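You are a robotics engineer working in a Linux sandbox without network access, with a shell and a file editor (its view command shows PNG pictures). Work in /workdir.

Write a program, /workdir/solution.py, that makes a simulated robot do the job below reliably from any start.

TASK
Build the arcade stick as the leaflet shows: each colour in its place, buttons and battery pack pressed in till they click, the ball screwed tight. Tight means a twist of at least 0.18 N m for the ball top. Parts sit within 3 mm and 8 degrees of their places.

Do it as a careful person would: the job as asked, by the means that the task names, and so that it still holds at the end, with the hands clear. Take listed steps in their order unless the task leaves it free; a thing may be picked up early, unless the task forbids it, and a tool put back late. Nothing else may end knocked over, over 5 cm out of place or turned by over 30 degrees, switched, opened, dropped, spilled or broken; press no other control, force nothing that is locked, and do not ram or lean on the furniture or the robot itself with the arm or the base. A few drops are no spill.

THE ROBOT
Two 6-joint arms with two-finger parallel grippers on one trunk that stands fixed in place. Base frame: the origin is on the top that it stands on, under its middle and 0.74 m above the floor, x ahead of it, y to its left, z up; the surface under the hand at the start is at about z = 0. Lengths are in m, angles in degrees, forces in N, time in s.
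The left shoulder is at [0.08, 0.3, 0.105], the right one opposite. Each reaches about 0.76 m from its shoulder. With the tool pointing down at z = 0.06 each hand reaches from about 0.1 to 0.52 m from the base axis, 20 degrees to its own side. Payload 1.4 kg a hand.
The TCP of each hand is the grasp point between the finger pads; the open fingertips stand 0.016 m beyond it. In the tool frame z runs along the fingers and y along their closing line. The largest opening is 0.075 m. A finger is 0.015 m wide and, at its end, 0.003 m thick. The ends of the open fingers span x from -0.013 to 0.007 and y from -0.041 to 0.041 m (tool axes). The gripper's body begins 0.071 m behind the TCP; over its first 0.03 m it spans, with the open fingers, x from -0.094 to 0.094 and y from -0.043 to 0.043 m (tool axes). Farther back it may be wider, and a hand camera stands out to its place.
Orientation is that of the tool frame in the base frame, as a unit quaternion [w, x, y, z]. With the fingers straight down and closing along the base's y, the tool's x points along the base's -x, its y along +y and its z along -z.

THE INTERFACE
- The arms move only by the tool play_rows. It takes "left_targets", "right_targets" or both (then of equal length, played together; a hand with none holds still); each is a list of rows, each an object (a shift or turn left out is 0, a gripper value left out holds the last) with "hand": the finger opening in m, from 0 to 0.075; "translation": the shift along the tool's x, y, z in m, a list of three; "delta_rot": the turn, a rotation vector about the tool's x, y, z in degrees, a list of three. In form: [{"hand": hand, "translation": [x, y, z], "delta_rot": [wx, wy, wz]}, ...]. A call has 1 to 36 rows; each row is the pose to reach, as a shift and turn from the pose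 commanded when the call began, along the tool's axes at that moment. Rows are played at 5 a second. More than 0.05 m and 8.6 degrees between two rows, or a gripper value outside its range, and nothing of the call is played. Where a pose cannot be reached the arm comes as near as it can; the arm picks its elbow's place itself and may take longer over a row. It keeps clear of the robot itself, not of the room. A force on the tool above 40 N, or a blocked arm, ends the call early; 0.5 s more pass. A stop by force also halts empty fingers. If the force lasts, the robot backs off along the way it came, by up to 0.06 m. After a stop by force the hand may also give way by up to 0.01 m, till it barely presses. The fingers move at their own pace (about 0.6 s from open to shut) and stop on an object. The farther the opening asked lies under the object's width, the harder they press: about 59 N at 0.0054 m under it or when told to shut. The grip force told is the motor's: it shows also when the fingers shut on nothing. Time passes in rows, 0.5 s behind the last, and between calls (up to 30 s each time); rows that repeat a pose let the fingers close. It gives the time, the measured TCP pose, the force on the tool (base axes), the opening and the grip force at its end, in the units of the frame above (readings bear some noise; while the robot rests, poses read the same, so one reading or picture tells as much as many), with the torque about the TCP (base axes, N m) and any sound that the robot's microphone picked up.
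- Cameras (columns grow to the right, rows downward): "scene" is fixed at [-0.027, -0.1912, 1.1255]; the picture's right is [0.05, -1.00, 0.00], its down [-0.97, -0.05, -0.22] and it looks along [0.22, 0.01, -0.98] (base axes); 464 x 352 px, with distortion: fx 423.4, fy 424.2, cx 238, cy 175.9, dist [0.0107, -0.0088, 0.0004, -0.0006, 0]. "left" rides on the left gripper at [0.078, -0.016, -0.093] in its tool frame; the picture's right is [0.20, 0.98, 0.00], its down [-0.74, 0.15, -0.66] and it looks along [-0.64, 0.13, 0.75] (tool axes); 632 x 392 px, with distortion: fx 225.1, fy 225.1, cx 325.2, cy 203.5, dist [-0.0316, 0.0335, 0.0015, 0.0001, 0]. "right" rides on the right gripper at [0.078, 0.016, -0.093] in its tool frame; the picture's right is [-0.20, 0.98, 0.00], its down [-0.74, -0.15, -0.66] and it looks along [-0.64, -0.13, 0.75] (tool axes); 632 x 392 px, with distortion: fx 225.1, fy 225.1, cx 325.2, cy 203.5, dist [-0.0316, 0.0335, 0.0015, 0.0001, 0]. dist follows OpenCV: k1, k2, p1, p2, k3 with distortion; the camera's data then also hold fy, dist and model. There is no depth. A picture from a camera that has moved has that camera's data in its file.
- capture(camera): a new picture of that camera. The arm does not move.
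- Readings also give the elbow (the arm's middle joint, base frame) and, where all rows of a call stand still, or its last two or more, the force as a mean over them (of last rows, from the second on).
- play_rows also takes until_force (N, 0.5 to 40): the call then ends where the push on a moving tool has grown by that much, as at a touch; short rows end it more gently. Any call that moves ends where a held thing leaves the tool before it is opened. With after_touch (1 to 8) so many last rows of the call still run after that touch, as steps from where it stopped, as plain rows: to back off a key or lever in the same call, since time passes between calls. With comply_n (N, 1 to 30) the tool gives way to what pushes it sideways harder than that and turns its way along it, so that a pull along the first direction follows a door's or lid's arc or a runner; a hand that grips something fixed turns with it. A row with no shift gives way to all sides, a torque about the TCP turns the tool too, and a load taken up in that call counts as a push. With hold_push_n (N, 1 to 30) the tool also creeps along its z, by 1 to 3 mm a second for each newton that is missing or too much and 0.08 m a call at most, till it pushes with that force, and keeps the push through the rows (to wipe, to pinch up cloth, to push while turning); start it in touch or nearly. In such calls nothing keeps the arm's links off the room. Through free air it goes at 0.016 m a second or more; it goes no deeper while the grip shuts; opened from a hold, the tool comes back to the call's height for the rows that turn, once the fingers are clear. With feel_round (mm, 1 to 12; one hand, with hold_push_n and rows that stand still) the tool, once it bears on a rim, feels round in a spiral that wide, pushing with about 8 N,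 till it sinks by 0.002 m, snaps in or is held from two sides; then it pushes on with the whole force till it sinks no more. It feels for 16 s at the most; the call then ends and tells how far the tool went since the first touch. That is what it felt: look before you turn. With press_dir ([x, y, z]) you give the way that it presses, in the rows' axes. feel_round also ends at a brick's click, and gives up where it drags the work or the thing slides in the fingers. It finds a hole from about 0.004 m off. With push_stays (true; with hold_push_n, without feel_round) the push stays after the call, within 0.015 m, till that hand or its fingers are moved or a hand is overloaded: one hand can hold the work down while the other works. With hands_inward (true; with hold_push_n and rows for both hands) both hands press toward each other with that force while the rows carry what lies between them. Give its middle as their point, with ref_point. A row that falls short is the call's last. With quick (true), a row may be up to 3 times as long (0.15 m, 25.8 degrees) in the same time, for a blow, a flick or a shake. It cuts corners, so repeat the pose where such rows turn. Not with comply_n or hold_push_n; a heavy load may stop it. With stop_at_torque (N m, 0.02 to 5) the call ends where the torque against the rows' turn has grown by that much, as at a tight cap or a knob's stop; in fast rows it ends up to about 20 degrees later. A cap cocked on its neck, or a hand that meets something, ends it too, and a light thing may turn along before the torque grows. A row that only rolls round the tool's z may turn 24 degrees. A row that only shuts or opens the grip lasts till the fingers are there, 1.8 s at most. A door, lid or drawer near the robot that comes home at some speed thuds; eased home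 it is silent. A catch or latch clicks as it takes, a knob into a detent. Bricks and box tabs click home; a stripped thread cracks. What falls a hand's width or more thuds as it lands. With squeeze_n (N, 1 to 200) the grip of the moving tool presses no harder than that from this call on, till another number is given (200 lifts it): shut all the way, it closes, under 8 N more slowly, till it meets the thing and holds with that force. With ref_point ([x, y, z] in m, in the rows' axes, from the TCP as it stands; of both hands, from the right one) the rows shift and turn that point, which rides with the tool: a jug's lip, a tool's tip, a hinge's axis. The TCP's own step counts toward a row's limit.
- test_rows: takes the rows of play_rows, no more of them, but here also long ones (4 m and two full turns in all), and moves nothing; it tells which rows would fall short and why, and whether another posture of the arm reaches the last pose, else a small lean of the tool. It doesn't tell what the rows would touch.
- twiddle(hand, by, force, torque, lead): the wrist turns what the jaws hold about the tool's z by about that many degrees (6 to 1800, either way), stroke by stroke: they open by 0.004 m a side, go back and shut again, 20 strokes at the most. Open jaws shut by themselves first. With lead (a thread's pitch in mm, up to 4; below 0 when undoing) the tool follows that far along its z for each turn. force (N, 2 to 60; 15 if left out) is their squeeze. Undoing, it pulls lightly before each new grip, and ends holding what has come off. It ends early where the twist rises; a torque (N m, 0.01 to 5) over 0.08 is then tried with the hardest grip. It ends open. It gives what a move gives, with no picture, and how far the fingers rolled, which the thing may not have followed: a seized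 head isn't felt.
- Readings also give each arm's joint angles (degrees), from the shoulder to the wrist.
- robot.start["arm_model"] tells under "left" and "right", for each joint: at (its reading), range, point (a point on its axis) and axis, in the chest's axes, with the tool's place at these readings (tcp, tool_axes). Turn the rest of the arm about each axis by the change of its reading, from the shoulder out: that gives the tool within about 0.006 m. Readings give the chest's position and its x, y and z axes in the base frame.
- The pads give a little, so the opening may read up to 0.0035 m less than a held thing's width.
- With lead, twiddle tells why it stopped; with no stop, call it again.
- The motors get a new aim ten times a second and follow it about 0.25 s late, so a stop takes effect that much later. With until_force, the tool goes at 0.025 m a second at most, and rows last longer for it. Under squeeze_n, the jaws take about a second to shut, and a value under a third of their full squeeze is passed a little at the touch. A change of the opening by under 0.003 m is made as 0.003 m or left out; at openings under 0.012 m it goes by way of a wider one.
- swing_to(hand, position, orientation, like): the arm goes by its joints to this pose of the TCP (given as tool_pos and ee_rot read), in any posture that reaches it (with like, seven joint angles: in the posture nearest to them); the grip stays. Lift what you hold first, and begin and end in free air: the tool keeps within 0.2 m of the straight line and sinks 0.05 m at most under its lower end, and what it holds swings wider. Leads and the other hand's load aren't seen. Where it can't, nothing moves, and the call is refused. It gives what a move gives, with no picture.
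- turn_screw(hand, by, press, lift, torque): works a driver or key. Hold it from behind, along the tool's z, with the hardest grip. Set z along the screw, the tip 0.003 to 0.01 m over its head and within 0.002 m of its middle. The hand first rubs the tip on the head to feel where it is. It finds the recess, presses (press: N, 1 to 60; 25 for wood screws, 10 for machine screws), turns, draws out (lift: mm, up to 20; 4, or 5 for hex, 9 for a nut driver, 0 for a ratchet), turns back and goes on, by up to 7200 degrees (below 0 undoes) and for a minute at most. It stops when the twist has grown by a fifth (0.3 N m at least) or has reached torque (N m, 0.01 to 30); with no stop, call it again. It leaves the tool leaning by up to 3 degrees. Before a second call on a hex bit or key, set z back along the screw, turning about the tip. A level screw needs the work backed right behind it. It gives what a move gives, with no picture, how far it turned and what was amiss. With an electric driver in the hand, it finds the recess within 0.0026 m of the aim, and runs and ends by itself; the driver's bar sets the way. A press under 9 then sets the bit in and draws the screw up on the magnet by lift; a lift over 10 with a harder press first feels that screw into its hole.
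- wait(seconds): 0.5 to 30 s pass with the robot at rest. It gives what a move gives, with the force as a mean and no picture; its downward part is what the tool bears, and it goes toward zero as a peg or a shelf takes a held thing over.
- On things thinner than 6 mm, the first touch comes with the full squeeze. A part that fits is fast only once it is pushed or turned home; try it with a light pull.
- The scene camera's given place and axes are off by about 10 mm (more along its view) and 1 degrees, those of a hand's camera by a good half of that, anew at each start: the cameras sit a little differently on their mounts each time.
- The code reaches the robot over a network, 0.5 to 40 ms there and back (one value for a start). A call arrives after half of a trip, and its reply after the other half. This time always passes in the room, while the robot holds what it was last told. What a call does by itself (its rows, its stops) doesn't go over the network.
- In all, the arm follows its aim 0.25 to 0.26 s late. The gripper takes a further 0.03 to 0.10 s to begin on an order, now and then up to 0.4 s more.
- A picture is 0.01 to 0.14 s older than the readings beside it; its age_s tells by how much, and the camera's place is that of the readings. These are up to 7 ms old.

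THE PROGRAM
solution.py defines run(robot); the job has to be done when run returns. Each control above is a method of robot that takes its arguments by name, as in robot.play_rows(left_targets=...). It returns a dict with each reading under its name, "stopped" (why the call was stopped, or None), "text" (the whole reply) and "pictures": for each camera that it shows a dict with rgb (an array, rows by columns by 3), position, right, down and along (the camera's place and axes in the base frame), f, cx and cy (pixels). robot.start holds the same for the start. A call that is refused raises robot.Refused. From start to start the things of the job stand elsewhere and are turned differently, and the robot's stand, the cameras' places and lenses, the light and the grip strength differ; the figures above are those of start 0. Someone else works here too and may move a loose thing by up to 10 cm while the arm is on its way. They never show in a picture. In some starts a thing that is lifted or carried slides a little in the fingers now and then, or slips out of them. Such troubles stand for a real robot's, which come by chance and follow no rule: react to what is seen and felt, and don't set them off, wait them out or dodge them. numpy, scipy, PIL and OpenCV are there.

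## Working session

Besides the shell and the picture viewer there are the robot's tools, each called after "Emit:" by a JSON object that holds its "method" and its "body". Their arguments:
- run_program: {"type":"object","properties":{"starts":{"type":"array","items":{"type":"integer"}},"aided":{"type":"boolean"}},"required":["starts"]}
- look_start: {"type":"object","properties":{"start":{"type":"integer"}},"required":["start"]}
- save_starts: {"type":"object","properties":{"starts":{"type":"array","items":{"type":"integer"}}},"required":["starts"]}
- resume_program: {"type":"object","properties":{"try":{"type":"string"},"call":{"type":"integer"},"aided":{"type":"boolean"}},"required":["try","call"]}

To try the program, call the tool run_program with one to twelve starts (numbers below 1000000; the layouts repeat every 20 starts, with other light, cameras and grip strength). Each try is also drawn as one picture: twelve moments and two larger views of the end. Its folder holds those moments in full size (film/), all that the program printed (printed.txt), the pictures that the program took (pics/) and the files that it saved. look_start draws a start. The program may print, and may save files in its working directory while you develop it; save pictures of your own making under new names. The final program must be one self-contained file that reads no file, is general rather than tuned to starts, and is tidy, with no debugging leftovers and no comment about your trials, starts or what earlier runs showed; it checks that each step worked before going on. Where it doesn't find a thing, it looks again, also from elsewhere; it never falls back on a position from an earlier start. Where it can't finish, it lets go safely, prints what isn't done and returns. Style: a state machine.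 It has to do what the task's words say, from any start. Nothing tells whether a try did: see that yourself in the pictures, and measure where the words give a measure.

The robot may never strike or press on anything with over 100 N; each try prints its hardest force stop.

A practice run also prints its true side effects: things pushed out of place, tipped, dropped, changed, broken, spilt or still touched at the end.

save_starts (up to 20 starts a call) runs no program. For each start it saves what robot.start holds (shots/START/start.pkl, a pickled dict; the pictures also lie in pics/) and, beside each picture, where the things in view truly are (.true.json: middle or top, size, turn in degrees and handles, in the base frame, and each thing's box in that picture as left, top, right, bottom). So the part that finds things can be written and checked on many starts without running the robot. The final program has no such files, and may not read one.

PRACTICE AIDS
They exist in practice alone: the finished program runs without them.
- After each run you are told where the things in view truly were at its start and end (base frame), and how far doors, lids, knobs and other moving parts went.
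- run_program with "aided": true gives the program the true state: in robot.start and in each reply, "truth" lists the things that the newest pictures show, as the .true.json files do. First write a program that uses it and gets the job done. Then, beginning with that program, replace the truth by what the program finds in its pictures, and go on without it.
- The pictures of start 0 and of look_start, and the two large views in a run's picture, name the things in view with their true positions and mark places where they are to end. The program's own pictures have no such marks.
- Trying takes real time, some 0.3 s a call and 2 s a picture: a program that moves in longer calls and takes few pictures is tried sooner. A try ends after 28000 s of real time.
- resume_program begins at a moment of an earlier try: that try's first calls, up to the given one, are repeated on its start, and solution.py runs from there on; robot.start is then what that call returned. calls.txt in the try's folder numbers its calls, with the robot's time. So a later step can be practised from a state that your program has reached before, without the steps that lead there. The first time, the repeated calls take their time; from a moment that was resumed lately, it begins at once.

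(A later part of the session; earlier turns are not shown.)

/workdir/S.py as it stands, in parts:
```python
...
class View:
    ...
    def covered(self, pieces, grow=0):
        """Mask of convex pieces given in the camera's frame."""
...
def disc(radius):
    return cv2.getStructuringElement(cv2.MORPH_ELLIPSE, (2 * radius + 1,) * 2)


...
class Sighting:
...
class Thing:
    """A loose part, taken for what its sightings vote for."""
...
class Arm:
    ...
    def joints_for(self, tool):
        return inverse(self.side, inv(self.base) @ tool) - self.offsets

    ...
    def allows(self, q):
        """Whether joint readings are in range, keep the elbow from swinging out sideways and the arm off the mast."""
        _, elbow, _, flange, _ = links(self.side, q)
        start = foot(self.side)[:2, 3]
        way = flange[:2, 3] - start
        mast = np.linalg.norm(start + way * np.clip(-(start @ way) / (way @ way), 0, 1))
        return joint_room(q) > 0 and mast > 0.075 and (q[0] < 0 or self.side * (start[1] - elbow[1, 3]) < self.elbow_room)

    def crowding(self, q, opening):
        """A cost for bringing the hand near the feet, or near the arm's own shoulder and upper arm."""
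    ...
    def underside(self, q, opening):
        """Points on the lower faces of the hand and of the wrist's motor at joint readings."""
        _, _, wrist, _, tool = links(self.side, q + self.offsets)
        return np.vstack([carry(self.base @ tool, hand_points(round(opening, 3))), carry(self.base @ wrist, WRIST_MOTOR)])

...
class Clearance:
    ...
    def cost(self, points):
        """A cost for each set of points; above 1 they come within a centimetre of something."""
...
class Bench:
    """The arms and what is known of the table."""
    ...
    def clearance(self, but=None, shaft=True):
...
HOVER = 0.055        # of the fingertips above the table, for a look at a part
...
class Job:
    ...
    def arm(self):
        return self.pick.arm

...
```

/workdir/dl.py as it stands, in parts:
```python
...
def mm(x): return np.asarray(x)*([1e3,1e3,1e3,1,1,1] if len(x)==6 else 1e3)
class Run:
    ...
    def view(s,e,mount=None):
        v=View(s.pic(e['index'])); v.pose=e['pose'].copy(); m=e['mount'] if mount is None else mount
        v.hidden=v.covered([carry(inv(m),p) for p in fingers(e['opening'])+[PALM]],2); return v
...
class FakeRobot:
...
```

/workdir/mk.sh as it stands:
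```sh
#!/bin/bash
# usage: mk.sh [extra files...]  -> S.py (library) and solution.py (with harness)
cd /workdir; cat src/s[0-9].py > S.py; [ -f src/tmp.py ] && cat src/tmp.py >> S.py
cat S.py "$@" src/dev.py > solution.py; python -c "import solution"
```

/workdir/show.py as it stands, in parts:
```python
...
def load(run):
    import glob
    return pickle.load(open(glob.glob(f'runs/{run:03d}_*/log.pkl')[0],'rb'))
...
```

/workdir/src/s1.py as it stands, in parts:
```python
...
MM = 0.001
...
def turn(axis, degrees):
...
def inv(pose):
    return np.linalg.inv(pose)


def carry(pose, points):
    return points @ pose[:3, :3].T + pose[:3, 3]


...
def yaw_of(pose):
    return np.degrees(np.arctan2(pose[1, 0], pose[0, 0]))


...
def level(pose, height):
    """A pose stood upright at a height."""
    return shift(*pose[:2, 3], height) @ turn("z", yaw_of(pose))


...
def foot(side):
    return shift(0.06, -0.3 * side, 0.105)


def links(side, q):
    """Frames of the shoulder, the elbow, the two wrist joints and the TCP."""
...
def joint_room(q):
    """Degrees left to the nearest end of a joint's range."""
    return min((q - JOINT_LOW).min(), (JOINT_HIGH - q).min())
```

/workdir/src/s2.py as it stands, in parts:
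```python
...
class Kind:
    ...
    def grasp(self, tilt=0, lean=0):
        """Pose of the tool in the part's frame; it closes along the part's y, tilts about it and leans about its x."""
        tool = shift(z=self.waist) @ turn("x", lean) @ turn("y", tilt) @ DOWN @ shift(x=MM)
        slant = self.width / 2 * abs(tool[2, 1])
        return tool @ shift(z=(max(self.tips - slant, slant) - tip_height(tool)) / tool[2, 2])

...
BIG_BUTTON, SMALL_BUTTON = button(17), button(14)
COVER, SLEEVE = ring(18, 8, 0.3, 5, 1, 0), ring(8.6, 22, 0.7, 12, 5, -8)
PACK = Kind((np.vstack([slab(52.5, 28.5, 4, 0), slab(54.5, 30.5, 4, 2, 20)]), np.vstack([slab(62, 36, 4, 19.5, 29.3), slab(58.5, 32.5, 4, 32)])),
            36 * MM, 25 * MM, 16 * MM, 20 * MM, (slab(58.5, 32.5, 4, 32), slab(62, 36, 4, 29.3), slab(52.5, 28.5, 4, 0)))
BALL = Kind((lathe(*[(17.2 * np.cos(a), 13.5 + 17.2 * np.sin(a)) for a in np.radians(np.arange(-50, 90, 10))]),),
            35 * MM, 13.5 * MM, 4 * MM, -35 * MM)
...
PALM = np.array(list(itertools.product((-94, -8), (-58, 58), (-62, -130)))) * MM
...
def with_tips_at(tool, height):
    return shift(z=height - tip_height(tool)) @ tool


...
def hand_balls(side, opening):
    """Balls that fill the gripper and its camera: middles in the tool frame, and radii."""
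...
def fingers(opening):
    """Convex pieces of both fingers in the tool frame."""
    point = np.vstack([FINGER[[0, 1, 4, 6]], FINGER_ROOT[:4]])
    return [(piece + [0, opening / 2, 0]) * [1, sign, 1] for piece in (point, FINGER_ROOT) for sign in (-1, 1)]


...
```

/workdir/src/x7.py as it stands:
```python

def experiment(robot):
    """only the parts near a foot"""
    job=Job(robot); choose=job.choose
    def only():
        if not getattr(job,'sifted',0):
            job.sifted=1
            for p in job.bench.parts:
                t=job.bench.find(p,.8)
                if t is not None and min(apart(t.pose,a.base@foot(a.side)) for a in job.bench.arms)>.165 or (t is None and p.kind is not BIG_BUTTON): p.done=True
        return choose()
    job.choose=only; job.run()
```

```bash
cd /workdir && cat src/s3.py
```

```text
# ---------------------------------------------------------------- pictures

NEUTRAL = (-0.16, 0.42)   # log(red / green) and log(blue / green) of a grey thing, the table's taken off
HUES = {"red": (-44, 8, 0.6), "pink": (8, 43, 0.36), "purple": (43, 85, 0.5), "blue": (105, 156, 0.45), "teal": (156, 200, 0.45),
        "green": (200, 252, 0.55), "yellow": (262, 285, 1.15), "orange": (285, 316, 1.05)}
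SHADES = {"white": (0.6, 9), "grey": (0.25, 1.3), "black": (0, 0.6)}   # brightness, the table's being 1


class View:
    """A picture, its colours divided by the table's, with the lens and the pose of its camera."""

    def __init__(self, picture, wood=None):
        self.focal = np.array([picture["f"], picture.get("fy", picture["f"])])
        self.centre = np.array([picture["cx"], picture["cy"]])
        self.dist = np.array(picture.get("dist", np.zeros(5)), float)
        self.pose = shift(*picture["position"])
        axes = np.array([picture["right"], picture["down"], picture["along"]], float)
        self.pose[:3, :3] = Rotation.from_matrix(axes.T).as_matrix()
        rgb = cv2.GaussianBlur(picture["rgb"].astype(np.float32), (0, 0), 0.7)
        self.wood = table_colour(rgb) if wood is None else wood
        self.rgb = rgb / self.wood
        self.hidden = np.zeros(rgb.shape[:2], np.uint8)   # what the robot or the case hides
        self.case = np.zeros(rgb.shape[:2], bool)

    def colours(self):
        """Masks of the table and of the kit's colours; white, grey and black share one."""
        r, g, b = np.moveaxis(cv2.GaussianBlur(self.rgb, (0, 0), 0.8) + 0.03, 2, 0)
        red, blue = np.log(r / g), np.log(b / g)
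        hue, strength = np.degrees(np.arctan2(blue - NEUTRAL[1], red - NEUTRAL[0])), np.hypot(red - NEUTRAL[0], blue - NEUTRAL[1])
        masks = {name: ((hue - low) % 360 < high - low) & (strength > least) for name, (low, high, least) in HUES.items()}
        masks["wood"] = (red > -0.09) & (red < 0.22) & (blue > -0.6) & (blue < 0.15) & (g > 0.28)
        masks["plain"] = ((strength < 0.3) | ((g < 0.28) & (strength < 0.7))) & ~masks["wood"]
        return masks

    def table(self):
        """Mask of the wider stretches of wood."""
        mask = cv2.morphologyEx((self.colours["wood"] & (self.hidden == 0)).astype(np.uint8), cv2.MORPH_OPEN, disc(2))
        _, labels, stats, _ = cv2.connectedComponentsWithStats(mask)
        return (stats[:, cv2.CC_STAT_AREA] > 1200)[labels] & (mask > 0)

    def pixels(self, points):
        """Pixels of points in the camera's frame; those behind it land far outside."""
        depth = np.maximum(points[..., 2], 1e-3)
        x, y = points[..., 0] / depth, points[..., 1] / depth
        k1, k2, p1, p2, k3 = self.dist
        r2 = np.minimum(x * x + y * y, 3.5)
        gain = 1 + r2 * (k1 + r2 * (k2 + r2 * k3))
        xy = np.clip(x * y, -2, 2)
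        bent = np.stack([x * gain + 2 * p1 * xy + p2 * (r2 + 2 * np.minimum(x * x, r2)),
                         y * gain + 2 * p2 * xy + p1 * (r2 + 2 * np.minimum(y * y, r2))], -1)
        return np.clip(bent * self.focal + self.centre, -4000, 4000)

    def project(self, points):
        return self.pixels(carry(inv(self.pose), points))

    def on_level(self, pixel, height):
        """Where the ray of a pixel meets a level plane, or None."""
        lens = np.array([[self.focal[0], 0, self.centre[0]], [0, self.focal[1], self.centre[1]], [0, 0, 1]])
        ray = self.pose[:3, :3] @ np.r_[cv2.undistortPoints(np.array([[pixel]], float), lens, self.dist).ravel(), 1]
        if ray[2] > -0.2 * np.linalg.norm(ray):
            return None
        return self.pose[:3, 3] + ray * (height - self.pose[2, 3]) / ray[2]

    def covered(self, pieces, grow=0):
        """Mask of convex pieces given in the camera's frame."""
        mask = np.zeros_like(self.hidden)
        for piece in pieces:
            if piece[:, 2].min() > 0.01:
                hull = cv2.convexHull(self.pixels(piece).astype(np.float32))
                cv2.fillConvexPoly(mask, np.round(hull * 16).astype(np.int32), 1, shift=4)
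        return cv2.dilate(mask, disc(grow)) if grow else mask


def disc(radius):
    return cv2.getStructuringElement(cv2.MORPH_ELLIPSE, (2 * radius + 1,) * 2)


def sample(image, pixels, outside=None):
    """Values of an image at an array of pixels; beyond its rim the given value, else the rim's."""
    flat = pixels.reshape(-1, 2).astype(np.float32)
    grid = np.pad(flat, ((0, -len(flat) % 256 + 256), (0, 0))).reshape(-1, 256, 2)
    values = cv2.remap(image, grid, None, cv2.INTER_NEAREST if image.dtype == np.uint8 else cv2.INTER_LINEAR,
                       borderMode=cv2.BORDER_REPLICATE if outside is None else cv2.BORDER_CONSTANT, borderValue=outside or 0)
    return values.reshape((-1,) + image.shape[2:])[:len(flat)].reshape(pixels.shape[:-1] + image.shape[2:])


def table_colour(rgb):
    """The usual colour of the wooden top: the commonest of the picture's warm colours."""
    pixels = rgb[::3, ::3].reshape(-1, 3) + 1
    warmth, redness = np.log(pixels[:, 0] / pixels[:, 2]), np.log(pixels[:, 0] / pixels[:, 1])
    wooden = (warmth > 0.5) & (warmth < 1.5) & (redness > 0.08) & (redness < 0.5) & (pixels[:, 1] > 50)
    return np.median(pixels[wooden] if wooden.sum() > 200 else pixels, axis=0).astype(np.float32)


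# ---------------------------------------------------------------- fitting outlines
# An outline is an array of edge points, each with four vectors: its place, the way along the edge,
# the way out of the thing, and the mix of colours that is higher inside than outside.

DARK = -np.ones(3) / 3
ANY = np.zeros(3)      # an edge between any two colours
NOT_RED = np.array([-1.0, 0, 0])
TONES = {"red": (0.55, -0.65, -0.1), "yellow": (0.25, 0.3, -0.7), "green": (-0.8, 0.55, 0), "blue": (-0.75, 0, 0.45),
         "orange": (0.55, -0.1, -0.6), "purple": (0, -0.8, 0.5), "pink": (0.1, -0.75, 0.65), "teal": (-0.8, 0.35, 0.15),
         "white": (-0.45, 0, 0.8), "grey": (-1, 0, 0.6), "black": DARK}


def edge(start, end, count, outward, tone):
    places = start + np.outer((np.arange(count) + 0.5) / count, end - start)
    return np.stack(np.broadcast_arrays(places, end - start, outward, tone), 1)


def loop(corners, spacing, tone):
    """Evenly spread edge points round a convex polygon."""
    sides = np.roll(corners, -1, 0) - corners
    lengths = np.linalg.norm(sides, axis=1)
    ends = np.cumsum(lengths)
    along = np.linspace(0, ends[-1], max(12, int(ends[-1] / spacing)), endpoint=False)
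    side = np.searchsorted(ends, along, side="right")
    places = corners[side] + sides[side] * (1 - (ends[side] - along) / lengths[side])[:, None]
    return np.stack(np.broadcast_arrays(places, sides[side], places - corners.mean(0), tone), 1)


def silhouette(pose, piece, spacing, tone):
    """Outline of a convex piece at a pose in the camera's frame."""
    seen = carry(pose, piece)
    if seen[:, 2].min() < 0.01:
        return np.zeros((0, 4, 3))
    hull = cv2.convexHull((1000 * seen[:, :2] / seen[:, 2:]).astype(np.float32), returnPoints=False)
    return loop(piece[hull.ravel()], spacing, tone)


def in_picture(view, pose, outline, pieces):
    """The visible points of an outline, with their pixels and outward normals."""
    places, along, outward = (outline[:, i] for i in range(3))
    pixels = view.pixels(carry(pose, places))
    along, outward = (view.pixels(carry(pose, places + 1e-4 * way / np.linalg.norm(way, axis=1)[:, None])) - pixels
                      for way in (along, outward))
    normals = along[:, ::-1] * [1, -1] / (np.linalg.norm(along, axis=1)[:, None] + 1e-12)
    normals *= np.sign((normals * outward).sum(1))[:, None]
    visible = (sample(view.hidden, pixels + 3 * normals, 1) == 0) & (sample(view.hidden, pixels - 3 * normals, 1) == 0)
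    if pieces:
        visible &= sample(view.covered([carry(pose, piece) for piece in pieces]), pixels + 2 * normals) == 0
    return outline[visible], pixels[visible], normals[visible]


def contrast(differences, tones):
    return np.where(tones.any(-1), (differences * tones).sum(-1), 0.6 * np.linalg.norm(differences, axis=-1))


def nearest_edges(view, pixels, normals, tones, reach):
    """Offset along each normal to the most telling edge, and whether there is one."""
    step = 0.5 if reach < 7 else 1.0
    offsets = np.arange(-reach - 4 * step, reach + 4.5 * step, step)
    beside = np.array([-1.0, 0, 1])[:, None] * (normals[:, None, None, ::-1] * [1, -1])
    profiles = sample(view.rgb, pixels[:, None, None] + offsets[:, None, None] * normals[:, None, None] + beside).mean(2)
    drop = contrast(-ndimage.gaussian_filter1d(profiles, 1.3, axis=1, order=1, mode="nearest") / step, tones[:, None])
    before, here, after, offsets = drop[:, 2:-4], drop[:, 3:-3], drop[:, 4:-2], offsets[3:-3]
    peaks = np.where((here >= before) & (here >= after) & (here > 0.01), here, 0)
    best = (np.sqrt(peaks) * np.exp(-0.5 * (offsets / reach) ** 2)).argmax(1)
    a, b, c, peak = (values[np.arange(len(best)), best] for values in (before, here, after, peaks))
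    return offsets[best] + step * np.clip((a - c) / (2 * (a - 2 * b + c) - 1e-9), -1, 1), peak > 0


@dataclass
class Fit:
    pose: np.ndarray    # in the camera's frame
    hits: int           # outline points that lie on an edge of the picture
    share: float        # their share of the visible ones

    def beats(self, share):
        """Whether its share is above a given one, by more than a small outline may owe to chance."""
        return self.share > share + 10 / (1 + self.hits)


def fit_outline(sights, expected, leeway, reaches, start=None):
    """Pose in the camera's frame that lays outlines on the edges of pictures.

    sights: pairs of a view and a function that gives the outline and the hiding pieces at a pose.
    leeway: how far the pose may well differ from the expected one, along and about its own axes.
    """
    pose = expected if start is None else start
    leeway, nudges = np.asarray(leeway, float), np.diag([1e-5] * 3 + [1e-2] * 3)
    misses, seen = np.zeros(0), 0
    for reach in reaches:
        matches, seen = [], 0
        for view, model in sights:
            outline, pixels, normals = in_picture(view, pose, *model(pose))
            if len(outline):
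                offsets, found = nearest_edges(view, pixels, normals, outline[:, 3], reach)
                matches.append((view, outline[found, 0], (pixels + offsets[:, None] * normals)[found], normals[found]))
                seen += len(outline)
        if not matches:
            return Fit(pose, 0, 0.0)

        def miss(trial):
            return np.concatenate([((view.pixels(carry(trial, places)) - targets) * normals).sum(1)
                                   for view, places, targets, normals in matches])

        misses = miss(pose)
        slopes = np.stack([(miss(pose @ from_step(nudge)) - misses) / nudge.sum() for nudge in nudges], 1)
        off, step = to_step(inv(expected) @ pose), np.zeros(6)
        for scale in reach * np.array([0.6, 0.4, 0.25, 0.25]):
            weights = 1 / (1 + ((misses + slopes @ step) / scale) ** 2) / (0.5 + scale) ** 2
            stiffness = slopes.T @ (slopes * weights[:, None]) + np.diag(leeway ** -2)
            step = -np.linalg.solve(stiffness, slopes.T @ (weights * misses) + off / leeway ** 2)
        pose = pose @ from_step(step)
        misses = miss(pose)
    hits = int((np.abs(misses) < 0.9).sum())
    return Fit(pose, hits, hits / max(seen, 1))


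def likely_poses(sights, expected, spans, counts, gap, how_many):
    """The poses of a grid round the expected one where the outlines show the best contrast."""
    axes = [np.linspace(-span, span, count) if count > 1 else [0.0] for span, count in zip(spans, counts)]
    steps = np.array(list(itertools.product(*axes)))
    poses = np.tile(np.eye(4), (len(steps), 1, 1))
    poses[:, :3, :3], poses[:, :3, 3] = Rotation.from_rotvec(steps[:, 3:], degrees=True).as_matrix(), steps[:, :3]
    poses = (expected @ poses).astype(np.float32)
    score = np.zeros(len(poses))
    for view, model in sights:
        outline, _, normals = in_picture(view, expected, *model(expected))
        every = 1 + len(outline) // 150
        outline, normals = outline[::every], normals[::every]
        smooth = cv2.GaussianBlur(view.rgb, (0, 0), gap / 2.5)
        pixels = view.pixels(outline[:, 0].astype(np.float32) @ poses[:, :3, :3].transpose(0, 2, 1) + poses[:, None, :3, 3])
        inner, outer = sample(smooth, pixels - gap * normals), sample(smooth, pixels + gap * normals)
        score += np.tanh(contrast(inner - outer, outline[:, 3]) / 0.12).sum(1)
    grid = score.reshape(counts)
    score[(grid < ndimage.maximum_filter(grid, 3)).ravel()] = -np.inf
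    return [poses[i].astype(float) for i in np.argsort(-score)[:how_many]]


def finger_model(side, opening):
    """The edges of both fingers that stand out against what lies beyond them."""
    lines = []
    for sign in (-1, 1):
        corners = (FINGER + [0, opening / 2, 0]) * [1, sign, 1]
        spans = [(0, 1, 0.2, 0.8, 2, (0, 0, 1)), (1, 2, 0.05, 0.85, 8, (0, sign, 0)), (2, 3, 0.1, 0.9, 10, (0, sign, 0))]
        if opening / 2 - 0.016 * sign * side > 0.008 and opening > 0.03:
            spans += [(0, 4, 0.15, 0.85, 4, (0, 0, 1)), (4, 5, 0.05, 0.85, 14, (0, -sign, 0))]
        for a, b, begin, end, count, outward in spans:
            way = corners[b] - corners[a]
            lines.append(edge(corners[a] + begin * way, corners[a] + end * way, count, np.array(outward, float), DARK))
    outline = np.vstack(lines)
    return lambda pose: (outline, [])


def part_model(kind, tone=ANY):
    """A part's silhouette and the edges within it."""
    spacing = min(2 * MM, kind.radius / 7)
    creases = [loop(crease, spacing, ANY) for crease in kind.creases]

    def model(pose):
        outline = np.vstack([silhouette(pose, piece, spacing, ANY) for piece in kind.pieces] + creases)
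        eye = inv(pose)[:3, 3]
        outline = outline[~kind.hides(outline[:, 0], eye)]
        across = np.cross(outline[:, 1], eye - outline[:, 0])
        across *= (1.2 * MM * np.sign((across * outline[:, 2]).sum(1)) / np.linalg.norm(across, axis=1))[:, None]
        beyond = outline[:, 0] + across + 0.5 * (outline[:, 0] - eye)
        outline[~kind.hides(beyond, eye), 3] = tone
        return outline, []

    return model


def case_model(parts):
    """The panel's rim, its open holes and the coloured parts that sit in it."""
    rim = loop(PANEL, 8 * MM, NOT_RED)
    holes, seated = [], []
    for part in parts:
        if part.placed:
            pieces = part.kind.pieces[1:] if part.kind in HOLES else part.kind.pieces
            seated += [(carry(part.home, piece), part.colour) for piece in pieces]
        elif part.kind in HOLES:
            holes.append(loop(HOLES[part.kind] + np.r_[part.home[:2, 3], 0], 4 * MM, DARK))

    def model(pose):
        lower = rim.copy()
        facing = np.cross(rim[:, 1], inv(pose)[:3, 3] - rim[:, 0])[:, 2] < 0
        lower[facing, 0, 2] -= PANEL_THICKNESS
        bright = [silhouette(pose, piece, 5 * MM, np.array(TONES[colour])) for piece, colour in seated if colour not in ("black", "grey")]
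        return np.vstack([lower] + holes + bright), [piece for piece, _ in seated] + [SHAFT_BODY]

    return model


def fit_mount(side, views):
    """Pose of a hand's camera in its tool frame, from the fingers in pictures given with their openings."""
    sights = [(view, finger_model(side, opening)) for view, opening in views]
    for view, _ in views:
        view.hidden[:] = 0
    nominal = inv(camera_mount(side))
    starts = likely_poses(sights[:4], nominal, [0.018] * 3 + [0] * 3, [21] * 3 + [1] * 3, 3, 4)
    fits = [fit_outline(sights, nominal, [0.01] * 3 + [0.25] * 3, (6, 4, 3, 2), start) for start in starts]
    return max(fits, key=lambda fit: fit.hits)


def fit_case(view, parts, case, wide):
    """Pose of the case in a hand's view, looked for close to the expected one or widely round it."""
    sights, expected = [(view, case_model(parts))], inv(view.pose) @ case
    leeway = [0.03] * 3 + [4] * 3
    if not wide:
        return fit_outline(sights, expected, leeway, (10, 6, 4, 2.5, 2))
    starts = likely_poses(sights, expected, [0.05, 0.05, 0.015, 0, 0, 9], [21, 21, 3, 1, 1, 7], 5, 6)
    fits = [fit_outline(sights, expected, leeway, (16, 12, 9, 6, 4, 2.5, 2), start) for start in starts]
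    return max(fits, key=lambda fit: fit.hits)


@dataclass(eq=False)
class Sighting:
    kind: Kind
    colour: str
    pose: np.ndarray
    score: float      # how well the part explains the picture, from 0 to 1
    eye: np.ndarray   # place of the camera

    @property
    def worth(self):
        return self.score / (0.1 + np.linalg.norm(self.eye - self.pose[:3, 3]))

    @property
    def vote(self):
        """Near views and those from the side tell shapes apart best."""
        way = self.eye - self.pose[:3, 3]
        return self.score * (way[:2] @ way[:2] + 0.05 * way[2] ** 2) / (way @ way) ** 2


class Thing:
    """A loose part, taken for what its sightings vote for."""

    def __init__(self, rivals):
        self.votes, self.sightings = collections.Counter(), {}
        self.add(rivals)

    def add(self, rivals):
        for seen in rivals:
            key = seen.kind, seen.colour
            self.votes[key] += seen.vote
            if seen.worth >= 0.9 * self.sightings.get(key, seen).worth:
                self.sightings[key] = seen
        best = self.sightings[max(self.votes, key=self.votes.get)]
        self.kind, self.colour, self.pose, self.worth = best.kind, best.colour, best.pose, best.worth

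    def doubt(self, part):
        """Notes that it didn't behave as that part would."""
        self.votes[part.kind, part.colour] *= 0.7
        self.worth *= 0.5

    def likeness(self, part):
        return self.votes[part.kind, part.colour] / max(self.votes.values())


def family(colour):
    return colour if colour in HUES else "plain"


def judge(view, kind, colour, fit, least_shown=0.7):
    """How well a fitted part explains the picture, from 0 to 1, and the share of wood round it."""
    mask = view.covered([carry(fit.pose, piece) for piece in kind.pieces])
    shown = view.hidden == 0
    inside, ring = (cv2.erode(mask, disc(2)) > 0) & shown, (cv2.dilate(mask, disc(5)) > cv2.dilate(mask, disc(2))) & shown & ~view.case
    if inside.sum() < 15 or ring.sum() < 15 or fit.hits < 10:
        return 0.0, 0.0
    if mask[[0, -1]].any() or mask[:, [0, -1]].any() or shown[mask > 0].mean() < least_shown:
        return 0.0, 0.0
    low, high = SHADES.get(colour, (0, 9))
    fill = view.colours[family(colour)][inside].mean() * (low < np.percentile(view.rgb[inside, 1], 70) < high)
    return fit.share * min(1, fill / 0.6), view.colours["wood"][ring].mean()


def fit_standing(view, kind, colour, pose, reaches=(8, 5, 3, 2), rise=0.002):
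    """Fits a part that stands near a pose, its height in doubt by the given rise."""
    leeway = [0.01, 0.01, rise, 0.01, 0.01, 15 if kind is PACK else 0.01]
    return fit_outline([(view, part_model(kind, TONES[colour]))], inv(view.pose) @ pose, leeway, reaches)


def locate(view, kind, colour, place, span):
    """Pose of a part that stands within a span of a place and at its height, or None."""
    count = 1 + 2 * round(span / (2 * MM))
    starts = likely_poses([(view, part_model(kind, TONES[colour]))], inv(view.pose) @ place, [span, span, 0, 0, 0, 16],
                          [count, count, 1, 1, 1, 9 if kind is PACK else 1], 2.5, 3)
    fits = [fit_standing(view, kind, colour, view.pose @ start, (4, 3, 2), 1e-4) for start in starts]
    scores = [judge(view, kind, colour, fit, 0.25)[0] for fit in fits]
    best = max(range(len(fits)), key=lambda index: scores[index] * fits[index].hits)
    print("   locate", np.round(scores, 2), [fit.hits for fit in fits], mm((view.pose @ fits[best].pose - place)[:3, 3]))  #D
    return level(view.pose @ fits[best].pose, place[2, 3]) if scores[best] > 0.35 else None


def fit_held(view, kind, expected):
    """Pose in the camera's frame of a part between the fingers, which may have slid along them or pivoted."""
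    sights, pivot = [(view, part_model(kind))], shift(z=kind.waist)
    firm, slid, pivoted = ([x, 0.0005, z, 0.3, tilt, 0.3] for x, z, tilt in ((0.004, 0.0005, 0.5), (0.01, 0.005, 0.5), (0.01, 0.005, 8)))
    guesses = [(1.0, expected, firm, 0), (0.75, expected, slid, 0.008)]
    if kind in (BIG_BUTTON, PACK):
        guesses += [(0.65, expected @ pivot @ turn("y", tilt) @ inv(pivot), pivoted, 0.008) for tilt in (-36, -24, -12, 12, 24, 36)]
    fits = [(trust, fit_outline(sights, pose, leeway, (4, 3, 2), start)) for trust, pose, leeway, drop in guesses
            for start in likely_poses(sights, pose, [0.008, 0, drop, 0, 0, 0], [11, 1, 9 if drop else 1, 1, 1, 1], 2, 2)]
    return max(fits, key=lambda pair: pair[0] * pair[1].hits * pair[1].share)[1]


def blobs(view, colour):
    """Middles and areas of the patches of a colour beside the case."""
    own, found = view.colours[family(colour)] & (view.hidden == 0) & ~view.case, []
    for low, high in {(0, 9), {"white": (0.8, 9), "black": (0, 0.3)}.get(colour, (0, 9))}:
        mask = cv2.morphologyEx((own & (view.rgb[..., 1] > low) & (view.rgb[..., 1] < high)).astype(np.uint8), cv2.MORPH_CLOSE, disc(2))
        _, _, stats, middles = cv2.connectedComponentsWithStats(cv2.morphologyEx(mask, cv2.MORPH_OPEN, disc(2)))
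        found += [(middle, area) for middle, area in zip(middles[1:], stats[1:, cv2.CC_STAT_AREA])
                  if all(np.linalg.norm(middle - other) > 2 for other, _ in found)]
    return found


def detect(view, wanted):
    """For each thing on the table, sightings of the wanted (kind, colour) pairs that it may be, best first."""
    sightings = [explain(view, kind, colour, *blob) for kind, colour in wanted for blob in blobs(view, colour)]
    found = []
    for seen in sorted(filter(None, sightings), key=lambda seen: -seen.score):
        rivals = next((rivals for rivals in found if is_same(rivals[0], seen, view)), None)
        if rivals is None and seen.score > 0.45:
            found.append([seen])
        elif rivals and all((rival.kind, rival.colour) != (seen.kind, seen.colour) for rival in rivals):
            rivals.append(seen)
    return found


def is_same(one, other, view):
    """Whether two sightings of like colour fall together, on the table or along the line of sight."""
    first, second = (carry(inv(view.pose) @ seen.pose, np.array([0, 0, seen.kind.height / 2])) for seen in (one, other))
    aside = np.linalg.norm(np.cross(first, second)) / np.linalg.norm(first)
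    near = apart(one.pose, other.pose) < 0.02 or (aside < 0.012 and apart(one.pose, other.pose) < 0.06)
    return near and family(one.colour) == family(other.colour)


def explain(view, kind, colour, middle, area):
    """The sighting of a part that best explains a blob, or None."""
    place = view.on_level(middle, 0.55 * kind.height)
    if place is None or np.linalg.norm(place - view.pose[:3, 3]) > 0.45:
        return None
    tries = []
    for yaw in range(0, 180, 30) if kind is PACK else (0,):
        pose = shift(*place[:2]) @ turn("z", yaw)
        size = view.covered([carry(inv(view.pose) @ pose, piece) for piece in kind.pieces]).sum()
        if 0.3 < area / (1 + size) < 1.5:
            fit = fit_standing(view, kind, colour, pose, (12, 8, 5, 3, 2) if size > 2000 else (8, 5, 3, 2))
            score, wood = judge(view, kind, colour, fit)
            pose = view.pose @ fit.pose
            score *= min(1, wood / (0.4 if colour in HUES else 0.6)) * (abs(pose[2, 3]) < 0.01) * (0.75 if kind is BALL else 1)
            score *= min(1, 2 * fit.hits / len(part_model(kind)(fit.pose)[0])) if score else 0
            tries.append(Sighting(kind, colour, pose, score, view.pose[:3, 3]))
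    return max(tries, key=lambda seen: seen.score, default=None)


def is_gone(view, thing):
    """Whether a view shows bare table where a part was seen."""
    pose = inv(view.pose) @ thing.pose
    mask = view.covered([carry(pose, piece) for piece in thing.kind.pieces], 3) > 0
    if np.linalg.norm(pose[:3, 3]) > 0.35 or mask[[0, -1]].any() or mask[:, [0, -1]].any() or not mask.any():
        return False
    return (view.colours["wood"] & (view.hidden == 0))[mask].mean() > 0.85
```

```bash
cd /workdir && ls runs | tail -5 && ls runs/$(ls runs | tail -1) && cat dl.py && cat selfc5.py | head -50 && cat fails.py plans.sh seg.sh
```

```text
017_start53
017_start56
018_start0
019_start42
019_start51
calls.txt
film
film.png
log.pkl
out.txt
pics
printed.txt
solution.py
from S import *
from show import *
import glob
np.set_printoptions(suppress=True,linewidth=220,precision=2)
def mm(x): return np.asarray(x)*([1e3,1e3,1e3,1,1,1] if len(x)==6 else 1e3)
class Run:
    def __init__(s,run,st):
        s.dir=f'runs/{run:03d}_start{st}'; s.L=pickle.load(open(s.dir+'/log.pkl','rb')); s.st=st
        s.caps=[e for e in s.L if e['call']=='capture']; s.files=sorted((f for f in glob.glob(s.dir+'/pics/*.png') if not f.split('/')[-1].startswith('000')),key=lambda f:int(f.split('/')[-1].split('_')[0]))
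        s.looks=[e for e in s.L if e['call']=='look']; s.truth={}
        for e in s.caps:
            for t in e['r'].get('truth') or []: s.truth[(t['name'],)+((tuple(np.round(t['centre'][:2],2)),) if 'small' in t['name'] else ())]=t
    def pic(s,index):
        e=s.caps[index-1]; p=dict(e['r']['pictures'][e['kw']['camera']]); p['rgb']=cv2.imread(s.files[index-1])[...,::-1].copy(); return p
    def view(s,e,mount=None):
        v=View(s.pic(e['index'])); v.pose=e['pose'].copy(); m=e['mount'] if mount is None else mount
        v.hidden=v.covered([carry(inv(m),p) for p in fingers(e['opening'])+[PALM]],2); return v
def runs(run): return [Run(run,int(d.split('start')[-1])) for d in sorted(glob.glob(f'runs/{run:03d}_start*'))]
def img(v): return (v.rgb*v.wood).clip(0,255).astype('u1')
class FakeRobot:
    def __init__(s,st): s.start=pickle.load(open(f'shots/{st%20}/start.pkl','rb'))
def survey_views(r):
    """calibrated views of a run of x1, in the true frame"""
    c=r.truth[('arcade stick case',)]; case=shift(*c['centre'][:2],.048)@turn('z',c['yaw']); F={e['index']:e['fit'] for e in r.L if e['call']=='casefit'}; out=[]
    for h in SIDES:
        E=[e for e in r.looks if e['h']==h and e['index'] in F]; G=[e for e in E if F[e['index']]['hits']>150 and F[e['index']]['share']>.8]
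        if len(G)<2: continue
        a=Arm(FakeRobot(r.st),h); a.mount=E[0]['mount']; a.calibrate([(e['q'],case@inv(F[e['index']]['pose'])) for e in G[:4]])
        for e in E:
            v=r.view(e); v.pose=a.tool_at(e['q'])@a.mount; v.h=h; v.e=e; out.append(v)
    return out,case
def tname(n):
    if 'arcade button' in n: return n.split()[0],BIG_BUTTON
    return {'dust cover':('white',COVER),'lever sleeve':('grey',SLEEVE),'small black button':('black',SMALL_BUTTON),'battery pack':('teal',PACK),'ball top':('red',BALL)}.get(n,(None,None))
def truths(r): return [(t['name'],*tname(t['name']),shift(*t['centre'][:2])@turn('z',t['yaw'])) for t in r.truth.values() if tname(t['name'])[0]]
def zoom(v,pose,pieces,half=45,s=5,draw=True,gain=1.5,raw=None):
    c=v.pixels(carry(pose,np.vstack(pieces)).mean(0)); x,y=np.round(c).astype(int).clip(0,[631,391])
    im=(np.pad(img(v) if raw is None else raw,((half,half),(half,half),(0,0)))[y:y+2*half,x:x+2*half]/255.)**(1/gain)*255
    im=cv2.resize(im.astype('u1'),None,fx=s,fy=s,interpolation=cv2.INTER_CUBIC)
    if draw:
        _,px,_=in_picture(v,pose,np.vstack([silhouette(pose,p,.001,DARK) for p in pieces]),pieces)
        for p in px: cv2.circle(im,tuple(np.round((p-[x-half,y-half]+.5)*s-.5).astype(int)),1,(0,255,255),-1)
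    return flip(im)
import re
def states(r):
    """call number -> (state, part)"""
    out=[];part=''
    for l in open(r.dir+'/out.txt'):
        m=re.match(r'([A-Z_]+) (.*?) ?(\d+)$',l)
        if m and m[1]!="END":
            if m[1]=='THINK': part=m[2]
            out.append((int(m[3]),m[1],part))
    return out
def tagged(r):
    S=states(r)
    for e in r.looks:
        s=[x for x in S if x[0]<e['n']][-1]; e['state'],e['part']=s[1],s[2]
    return r.looks
PART={p[0]:Part(*p) for p in LEAFLET}
def crop(v,e,w=60,h=50,s=2.5,gain=1.6):
    c=v.pixels(carry(inv(e['mount']),np.array([0,0,.002]))).round().astype(int)
    im=(img(v)[c[1]-h:c[1]+h,c[0]-w:c[0]+w]/255.)**(1/gain)*255
    return flip(cv2.resize(im.astype('u1'),None,fx=s,fy=s,interpolation=cv2.INTER_CUBIC))

TN={'battery pack':'battery pack','dust cover':'dust cover','sleeve':'lever sleeve','ball top':'ball top','select button':'small black button','start button':'small black button'}
def reply(r,n): return [e for e in r.L if e.get('n')==n and 'r' in e][0]['r']
def tcase(T):
    c=[t for t in T if t['name']=='arcade stick case'][0]; return shift(*c['centre'][:2],.046)@turn('z',c['yaw'])
def tpart(T,name):
    c=[t for t in T if t['name']==TN.get(name,name.replace(' button',' arcade button'))]
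    return max(c,key=lambda t:t['centre'][2]) if c else None
from selfc4 import *
K=BIG_BUTTON
for xy,wall in (((.141,-.298),.42),((.156,-.331),.42),((.173,-.325),.42),((.128,-.361),.48),((.188,-.299),.42)):
  for lean in (0,10,20):
    res=[]
    for yaw in range(0,360,10):
      for tilt in (-35,-30,-20,-10,0,10,20,30,35):
        for sl in {lean,-lean}:
          place=shift(*xy)@turn('z',yaw)@shift(z=K.waist)@turn('x',sl)@shift(z=-K.waist)
          tool=place@K.grasp(tilt); P=[shift(z=-.01)@tool,tool,shift(z=.012)@tool]; Q=[inverse(1,p) for p in P]
          low=carry(P[0],hand_points(.048)); low=low[hand_points(.048)[:,2]<-.02][:,2].min()
          F=links(1,Q[1]); w=min(F[1][1,3]-.045,F[2][1,3]-.045,carry(F[2],WRIST_MOTOR)[:,1].min(),carry(F[4],hand_points(.048))[:,1].min())+wall
          if min(joint_room(q) for q in Q)>2 and low>.004 and w>.01: res.append((round(min(gap(1,q,.048) for q in Q)*1e3),yaw,tilt,sl,round(low*1e3),round(w*1e3),Q[1].round().astype(int).tolist()))
    res.sort(reverse=True); print(xy,lean,res[:1],[x[:4]+x[5:6] for x in res[1:5]])
import sys,glob,re,itertools
run=int(sys.argv[1])
for d in sorted(glob.glob(f'runs/{run:03d}_start*'),key=lambda d:int(d.split('start')[-1])):
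    if len(sys.argv)>2 and d.split('start')[-1] not in sys.argv[2:]: continue
    part='';n='';ev=[]
    for l in open(d+'/out.txt'):
        m=re.match(r'([A-Z_]+) (.*?) ?(\d+)$',l)
        if m:
            n=m[3]
            if m[1]=='THINK': part=m[2].split()[0]
        if l.startswith('!!'): ev.append((part,l[10:].strip()[:48],n))
        elif l.startswith('Trace'): ev.append((part,'TRACEBACK',n))
        elif 'heard' in l and not re.search(r'heard: (snap|click)$',l.strip()): ev.append((part,re.search(r'heard: [^/]*',l)[0].strip(),n))
    out=[]
    for k,g in itertools.groupby(ev,key=lambda e:e[:2]):
        g=list(g); out.append(f'{k[0]}:{k[1]}'+(f' x{len(g)}' if len(g)>1 else '')+f'@{g[0][2]}')
    print(d.split('start')[-1],'|',' | '.join(out))
#!/bin/bash
r=$(printf %03d $1); python fails.py $1; for d in runs/${r}_start*; do echo == $d; grep -E "^THINK|plan|leant|hardest|table" $d/out.txt | cut -c1-150 | paste -sd' ' | sed 's/THINK/\n/g' | tr -s ' '; done
#!/bin/bash
# seg.sh run start from to : part of out.txt between call numbers
python - "$@" <<'P'
import sys,re
run,st,a,b=sys.argv[1:5]; a=int(a); b=int(b); n=0
for l in open(f'/workdir/runs/{int(run):03d}_start{st}/out.txt'):
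    m=re.match(r'([A-Z_]+) (.*?) ?(\d+)$',l)
    if m: n=int(m[3])
    if a<=n<=b: print(l.rstrip()[:int(sys.argv[5]) if len(sys.argv)>5 else 170])
P
```

```bash
cd /workdir && python - <<'P'
import pickle
for st in (42,51):
    L=pickle.load(open(f'runs/019_start{st}/log.pkl','rb')); print(st,sum(e['call']=='snap' for e in L))
P
./plans.sh 19 | cut -c1-260; cat selfc4.py
```

```text
42 8
51 14
42 | orange:no way to take it@71 | orange:not made out x2@88 | orange:gone from under the hand@112 | orange:no way to take it@115 | pink:set down for a new grasp@179
51 | orange:a row fell short@166 | orange:no way to take it@171 | orange:a row fell short@181 | orange:no way to take it@186 | orange:a row fell short@196 | orange:no way to take it x2@201 | orange:a row fell short@217 | orange:no way to take it x2@222 | orang
== runs/019_start42

 orange button 71 
 orange button 83 plan right True tilt 30 lean 0 cost 98.1 yaw -10 [-39. 9. 135. 63. 104. -27.] [ 56.32 -424.7 ] 
 orange button 91 
 orange button 94 plan right True tilt 30 lean 0 cost 96.1 yaw -10 [-39. 9. 134. 63. 104. -27.] [ 57.16 -424.78] 
 orange button 102 
 orange button 105 plan right True tilt 30 lean 0 cost 108.1 yaw -10 [-39. 9. 135. 63. 104. -27.] [ 56.85 -424.7 ] 
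 orange button 115 
 orange button 120 plan right True tilt 30 lean 0 cost 119.7 yaw -10 [-39. 9. 135. 63. 104. -27.] [ 56.54 -424.75] table 4.8 push 17.6 
 pink button 160 plan right False tilt 31 lean 10 cost 79.1 yaw 10 [-18. 7. 139. 66. 96. -30.] [ 73.82 -368.32] table 4.1 push 15.7 
 pink button 187 plan right True tilt 0 lean 0 cost 0.8 yaw 50 [75. 37. 81. 63. 89. 25.] [97.2 71.46] table 7.6 push 9.6
== runs/019_start51

 yellow button 85 plan left True tilt 0 lean 0 cost 9.9 yaw 10 [ 18. -21. 147. 51. 87. 31.] [176.42 242.11] table 1.4 push 15.6 
 orange button 122 
 orange button 158 plan right False tilt 31 lean 10 cost 93.7 yaw 30 [ 3. 6. 138. 63. 96. -27.] [ 145.54 -328.54] 
 orange button 171 
 orange button 174 plan right False tilt 31 lean 10 cost 91.8 yaw 30 [ 3. 6. 138. 63. 96. -27.] [ 145.82 -327.85] 
 orange button 186 
 orange button 189 plan right False tilt 31 lean 10 cost 99.0 yaw 30 [ 3. 6. 138. 63. 96. -27.] [ 145.91 -327.86] 
 orange button 201 
 orange button 204 
 orange button 210 plan right False tilt 31 lean 10 cost 98.7 yaw 30 [ 3. 6. 138. 63. 96. -27.] [ 146.41 -327.68] 
 orange button 222 
 orange button 225 
 orange button 228 plan right False tilt 31 lean 10 cost 115.8 yaw 30 [ 3. 6. 138. 63. 96. -27.] [ 145.95 -328.18] 
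 orange button 240 
 orange button 243
from S import *
import pickle
np.set_printoptions(suppress=True,linewidth=220,precision=1)
B,OK=pickle.load(open('selfc.pkl','rb'))
def balls(side,opening):
    o=opening/MM/2
    half=[(3,o+1,11,4),(0,o+3,-12,8),(-3,o+9,-45,13),(-5,37,-63,16),(-40,35,-68,18),(-75,34,-70,20)]
    return np.array([(x,s*y,z,r) for x,y,z,r in half for s in(-1,1)]+[(83,18*side,-101,18),(40,9*side,-95,6),(-44,0,-110,30)])*MM
def gap(side,q,opening,full=False):
    sh,el,_,_,tool=links(side,q); H=balls(side,opening); P=carry(tool,H[:,:3])
    f=foot(side)[:3,3]; out=[]
    for a,b,r in ((f-[0,0,.105],f-[0,0,.015],.038),(sh[:3,3]-[0,0,1e-4],sh[:3,3],.045),(sh[:3,3],el[:3,3],.031)):
        t=np.clip((P-a)@(b-a)/((b-a)@(b-a)),0,1); out.append(np.linalg.norm(P-a-t[:,None]*(b-a),axis=1)-r-H[:,3])
    return np.min(out)
if __name__=='__main__':
    print(np.percentile([gap(1,q,.048)*1e3 for q in B],[0,1,10,50,90,99,100]))
    K=BIG_BUTTON
    for r in (.081,.091,.101,.12):
      for lean in (0,10,20):
        res=[]
        for yaw in range(0,360,10):
          for tilt in range(-40,41,10):
            for sl in {lean,-lean}:
              place=shift(.06+r,-.3)@turn('z',yaw)@shift(z=K.waist)@turn('x',sl)@shift(z=-K.waist)
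              tool=place@K.grasp(tilt); P=[shift(z=-.01)@tool,tool,shift(z=.012)@tool]; Q=[inverse(1,p) for p in P]
              low=carry(P[0],hand_points(.048)); low=low[hand_points(.048)[:,2]<-.02][:,2].min()
              if min(joint_room(q) for q in Q)>2 and low>.004: res.append((round(min(gap(1,q,.048) for q in Q)*1e3),yaw,tilt,sl,round(low*1e3),Q[1].round().astype(int).tolist()))
        res.sort(reverse=True); print(r,lean,res[:1],[x[:4] for x in res[1:6]])
```

```bash
cd /workdir && ./mk.sh src/x7.py && cat > snap.py <<'P'
from dl import *
import types
def bench_of(r,e):
    b=Bench(FakeRobot(r.st)); b.room.heights=e['heights'].astype(np.float32); b.case=e['case']; me=None
    KS={(round(k.width,4),round(k.height,4)):k for k in (BIG_BUTTON,SMALL_BUTTON,COVER,SLEEVE,PACK,BALL)}
    for w,h,c,p,isme in e['things']:
        t=Thing([Sighting(KS[round(w,4),round(h,4)],c,p,.5,np.array([0,0,1.]))]); b.things.append(t)
        if isme: me=t
    for p,pl in zip(b.parts,e['placed']): p.placed=pl
    for a,(base,off,mount,er,cal) in zip(b.arms,e['arms']):
        a.base,a.offsets,a.mount,a.elbow_room,a.calibrated=base,off,mount,er,cal
        lk=[x for x in r.looks if x['h']==a.name][3]; v=r.view(lk); hand=v.covered([carry(inv(mount),p) for p in fingers(.015)+[PALM]]); v.hidden=cv2.dilate(np.pad(hand[1:-1,1:-1],1,constant_values=1),disc(20)); a.lens=v
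    return b,me,[p for p in b.parts if p.name==e['part']][0]
def gaps(arm,q,opening):
    balls=hand_balls(arm.side,round(opening,3)); out=[]
    for angles in (q,q+arm.offsets):
        shoulder,*_,tool=links(arm.side,angles)
        boxes=[(foot(arm.side),(0,0,-73),(20,86,14),22),(shoulder,(0,0,0),(0,0,0),44),(shoulder,(0,0,130),(15,15,130),15)]
        for frame,middle,half,rounding in boxes:
            beyond=np.abs(carry(inv(frame)@tool,balls[:,:3])/MM-middle)-half
            out.append((np.linalg.norm(np.maximum(beyond,0),axis=1)-rounding-balls[:,3]/MM).min())
    return np.array(out)
if __name__=='__main__':
    r=Run(int(sys.argv[1]),int(sys.argv[2])); S=[e for e in r.L if e['call']=='snap']; print([(e['n'],e['part']) for e in S]); e=S[int(sys.argv[3])]
    b,me,part=bench_of(r,e); K=part.kind; cl=b.clearance(but=me); arm=b.arms[1]
    print('place',mm(e['place'][:3,3]),'base',mm(arm.base[:3,3]),arm.offsets,'walls',cl.walls,'true',[t['centre'] for t in r.truth.values() if t['name'].startswith(part.colour)])
    res=[]
    for tilt in range(-40,41,10):
      for lean in (0,10,-10,20,-20):
        for yaw in range(0,360,10):
            place=level(e['place'],0)@turn('z',yaw-yaw_of(e['place'])); g=K.grasp(tilt,lean); P=[with_tips_at(place@g,h) for h in (HOVER,0)]; Q=[arm.joints_for(p) for p in P]
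            if min(joint_room(q) for q in Q)<2: continue
            U=np.array([arm.underside(q,.048) for q in Q]); wall=max(6000*np.maximum(0,(-s*U[...,1]).max()+.01-br) for s,br in cl.walls)
            c=cl.cost(U).max(); cr=max(arm.crowding(q,.048) for q in Q); G=np.min([gaps(arm,q,.048) for q in Q],0)
            res.append((c+cr,tilt,lean,yaw,wall,c-wall,cr,all(arm.allows(q) for q in Q),G,Q[1]))
    for key in (lambda x:x[0],lambda x:x[6]+x[5]):
        res.sort(key=key)
        for x in res[:12]: print('%.0f tilt %d lean %d yaw %d wall %.0f map %.0f crowd %.0f'%x[:7],x[7],x[8].round(),x[9].round())
        print()
    h=cl.heights; im=cv2.applyColorMap((np.clip(h/.2,0,1)**.5*255).astype('u1'),cv2.COLORMAP_JET)[::-1,::-1][70:,180:320]
    cv2.imwrite('v/a.png',cv2.resize(im,None,fx=5,fy=5,interpolation=cv2.INTER_NEAREST))
P
sed -i 's/^import types/import sys/' snap.py; python snap.py 19 51 2
```

```text
[(85, 'yellow button'), (158, 'orange button'), (171, 'orange button'), (174, 'orange button'), (186, 'orange button'), (189, 'orange button'), (201, 'orange button'), (204, 'orange button'), (210, 'orange button'), (222, 'orange button'), (225, 'orange button'), (228, 'orange button'), (240, 'orange button'), (243, 'orange button')]
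place [ 142.5  -327.41    0.  ] base [ 5.13  4.8  -1.58] [-0.52 -0.23  0.67  2.84 -0.92 -1.7 ] walls [(-1, np.float64(0.7150000000000001)), (1, np.float64(0.42999999999999994))] true [[0.156, -0.331, 0.014]]
30 tilt 10 lean -20 yaw 320 wall 0 map 0 crowd 30 True [27. 19. 27. 12. 12. 21.] [-12.  -8. 143.  60. 103.  33.]
40 tilt 40 lean -20 yaw 340 wall 0 map 23 crowd 17 True [29. 30. 25. 16. 24. 18.] [-12.  21. 131.  68. 101.  21.]
48 tilt 30 lean 20 yaw 10 wall 0 map 12 crowd 35 True [34. 16. 15. 22. 10. 11.] [-14.  11. 135.  66.  87. -29.]
55 tilt 30 lean -20 yaw 340 wall 0 map 21 crowd 33 True [31. 15. 20. 18. 11. 12.] [ -9.  10. 136.  64. 102.  21.]
58 tilt 20 lean -20 yaw 330 wall 0 map 4 crowd 54 True [29. 14. 22. 15.  9. 15.] [-11.   1. 140.  62. 102.  26.]
60 tilt 30 lean -20 yaw 330 wall 27 map 9 crowd 24 True [27. 26. 30. 14. 21. 23.] [-15.  11. 135.  65. 100.  25.]
65 tilt 0 lean -20 yaw 320 wall 0 map 0 crowd 65 True [22. 15. 25. 13.  8. 17.] [ -5. -18. 147.  59. 107.  38.]
75 tilt 40 lean -10 yaw 340 wall 0 map 22 crowd 53 True [30. 22. 15. 18. 20.  9.] [-16.  19. 131.  67.  96.  11.]
76 tilt 20 lean 20 yaw 20 wall 0 map 0 crowd 75 True [32. 15. 19. 18.  7. 17.] [-13.   2. 139.  64.  86. -37.]
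79 tilt 40 lean -20 yaw 350 wall 0 map 37 crowd 42 True [33. 20. 16. 20. 17. 10.] [ -5.  20. 132.  67. 103.  18.]
81 tilt 40 lean 20 yaw 10 wall 0 map 34 crowd 47 True [32. 24. 16. 20.  9. 14.] [-10.  21. 131.  69.  90. -27.]
87 tilt 40 lean 20 yaw 0 wall 0 map 35 crowd 52 True [35. 24. 12. 25. 13.  9.] [-17.  21. 131.  69.  87. -24.]

30 tilt 10 lean -20 yaw 320 wall 0 map 0 crowd 30 True [27. 19. 27. 12. 12. 21.] [-12.  -8. 143.  60. 103.  33.]
60 tilt 30 lean -20 yaw 330 wall 27 map 9 crowd 24 True [27. 26. 30. 14. 21. 23.] [-15.  11. 135.  65. 100.  25.]
40 tilt 40 lean -20 yaw 340 wall 0 map 23 crowd 17 True [29. 30. 25. 16. 24. 18.] [-12.  21. 131.  68. 101.  21.]
108 tilt 40 lean -20 yaw 330 wall 63 map 18 crowd 27 True [25. 33. 34. 13. 19. 27.] [-18.  21. 131.  68.  98.  24.]
48 tilt 30 lean 20 yaw 10 wall 0 map 12 crowd 35 True [34. 16. 15. 22. 10. 11.] [-14.  11. 135.  66.  87. -29.]
102 tilt 20 lean -20 yaw 320 wall 54 map 16 crowd 32 True [26. 26. 33. 11. 17. 27.] [-17.   2. 139.  63. 100.  30.]
151 tilt 30 lean -20 yaw 320 wall 99 map 19 crowd 34 True [24. 31. 40. 11. 16. 29.] [-21.  11. 135.  65.  98.  28.]
55 tilt 30 lean -20 yaw 340 wall 0 map 21 crowd 33 True [31. 15. 20. 18. 11. 12.] [ -9.  10. 136.  64. 102.  21.]
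196 tilt 40 lean -10 yaw 330 wall 140 map 33 crowd 22 True [26. 29. 22. 15. 22. 15.] [-22.  19. 131.  67.  94.  14.]
58 tilt 20 lean -20 yaw 330 wall 0 map 4 crowd 54 True [29. 14. 22. 15.  9. 15.] [-11.   1. 140.  62. 102.  26.]
65 tilt 0 lean -20 yaw 320 wall 0 map 0 crowd 65 True [22. 15. 25. 13.  8. 17.] [ -5. -18. 147.  59. 107.  38.]
190 tilt 20 lean -20 yaw 310 wall 119 map 20 crowd 52 True [22. 24. 36.  9. 13. 24.] [-22.   2. 139.  63.  98.  34.]
```

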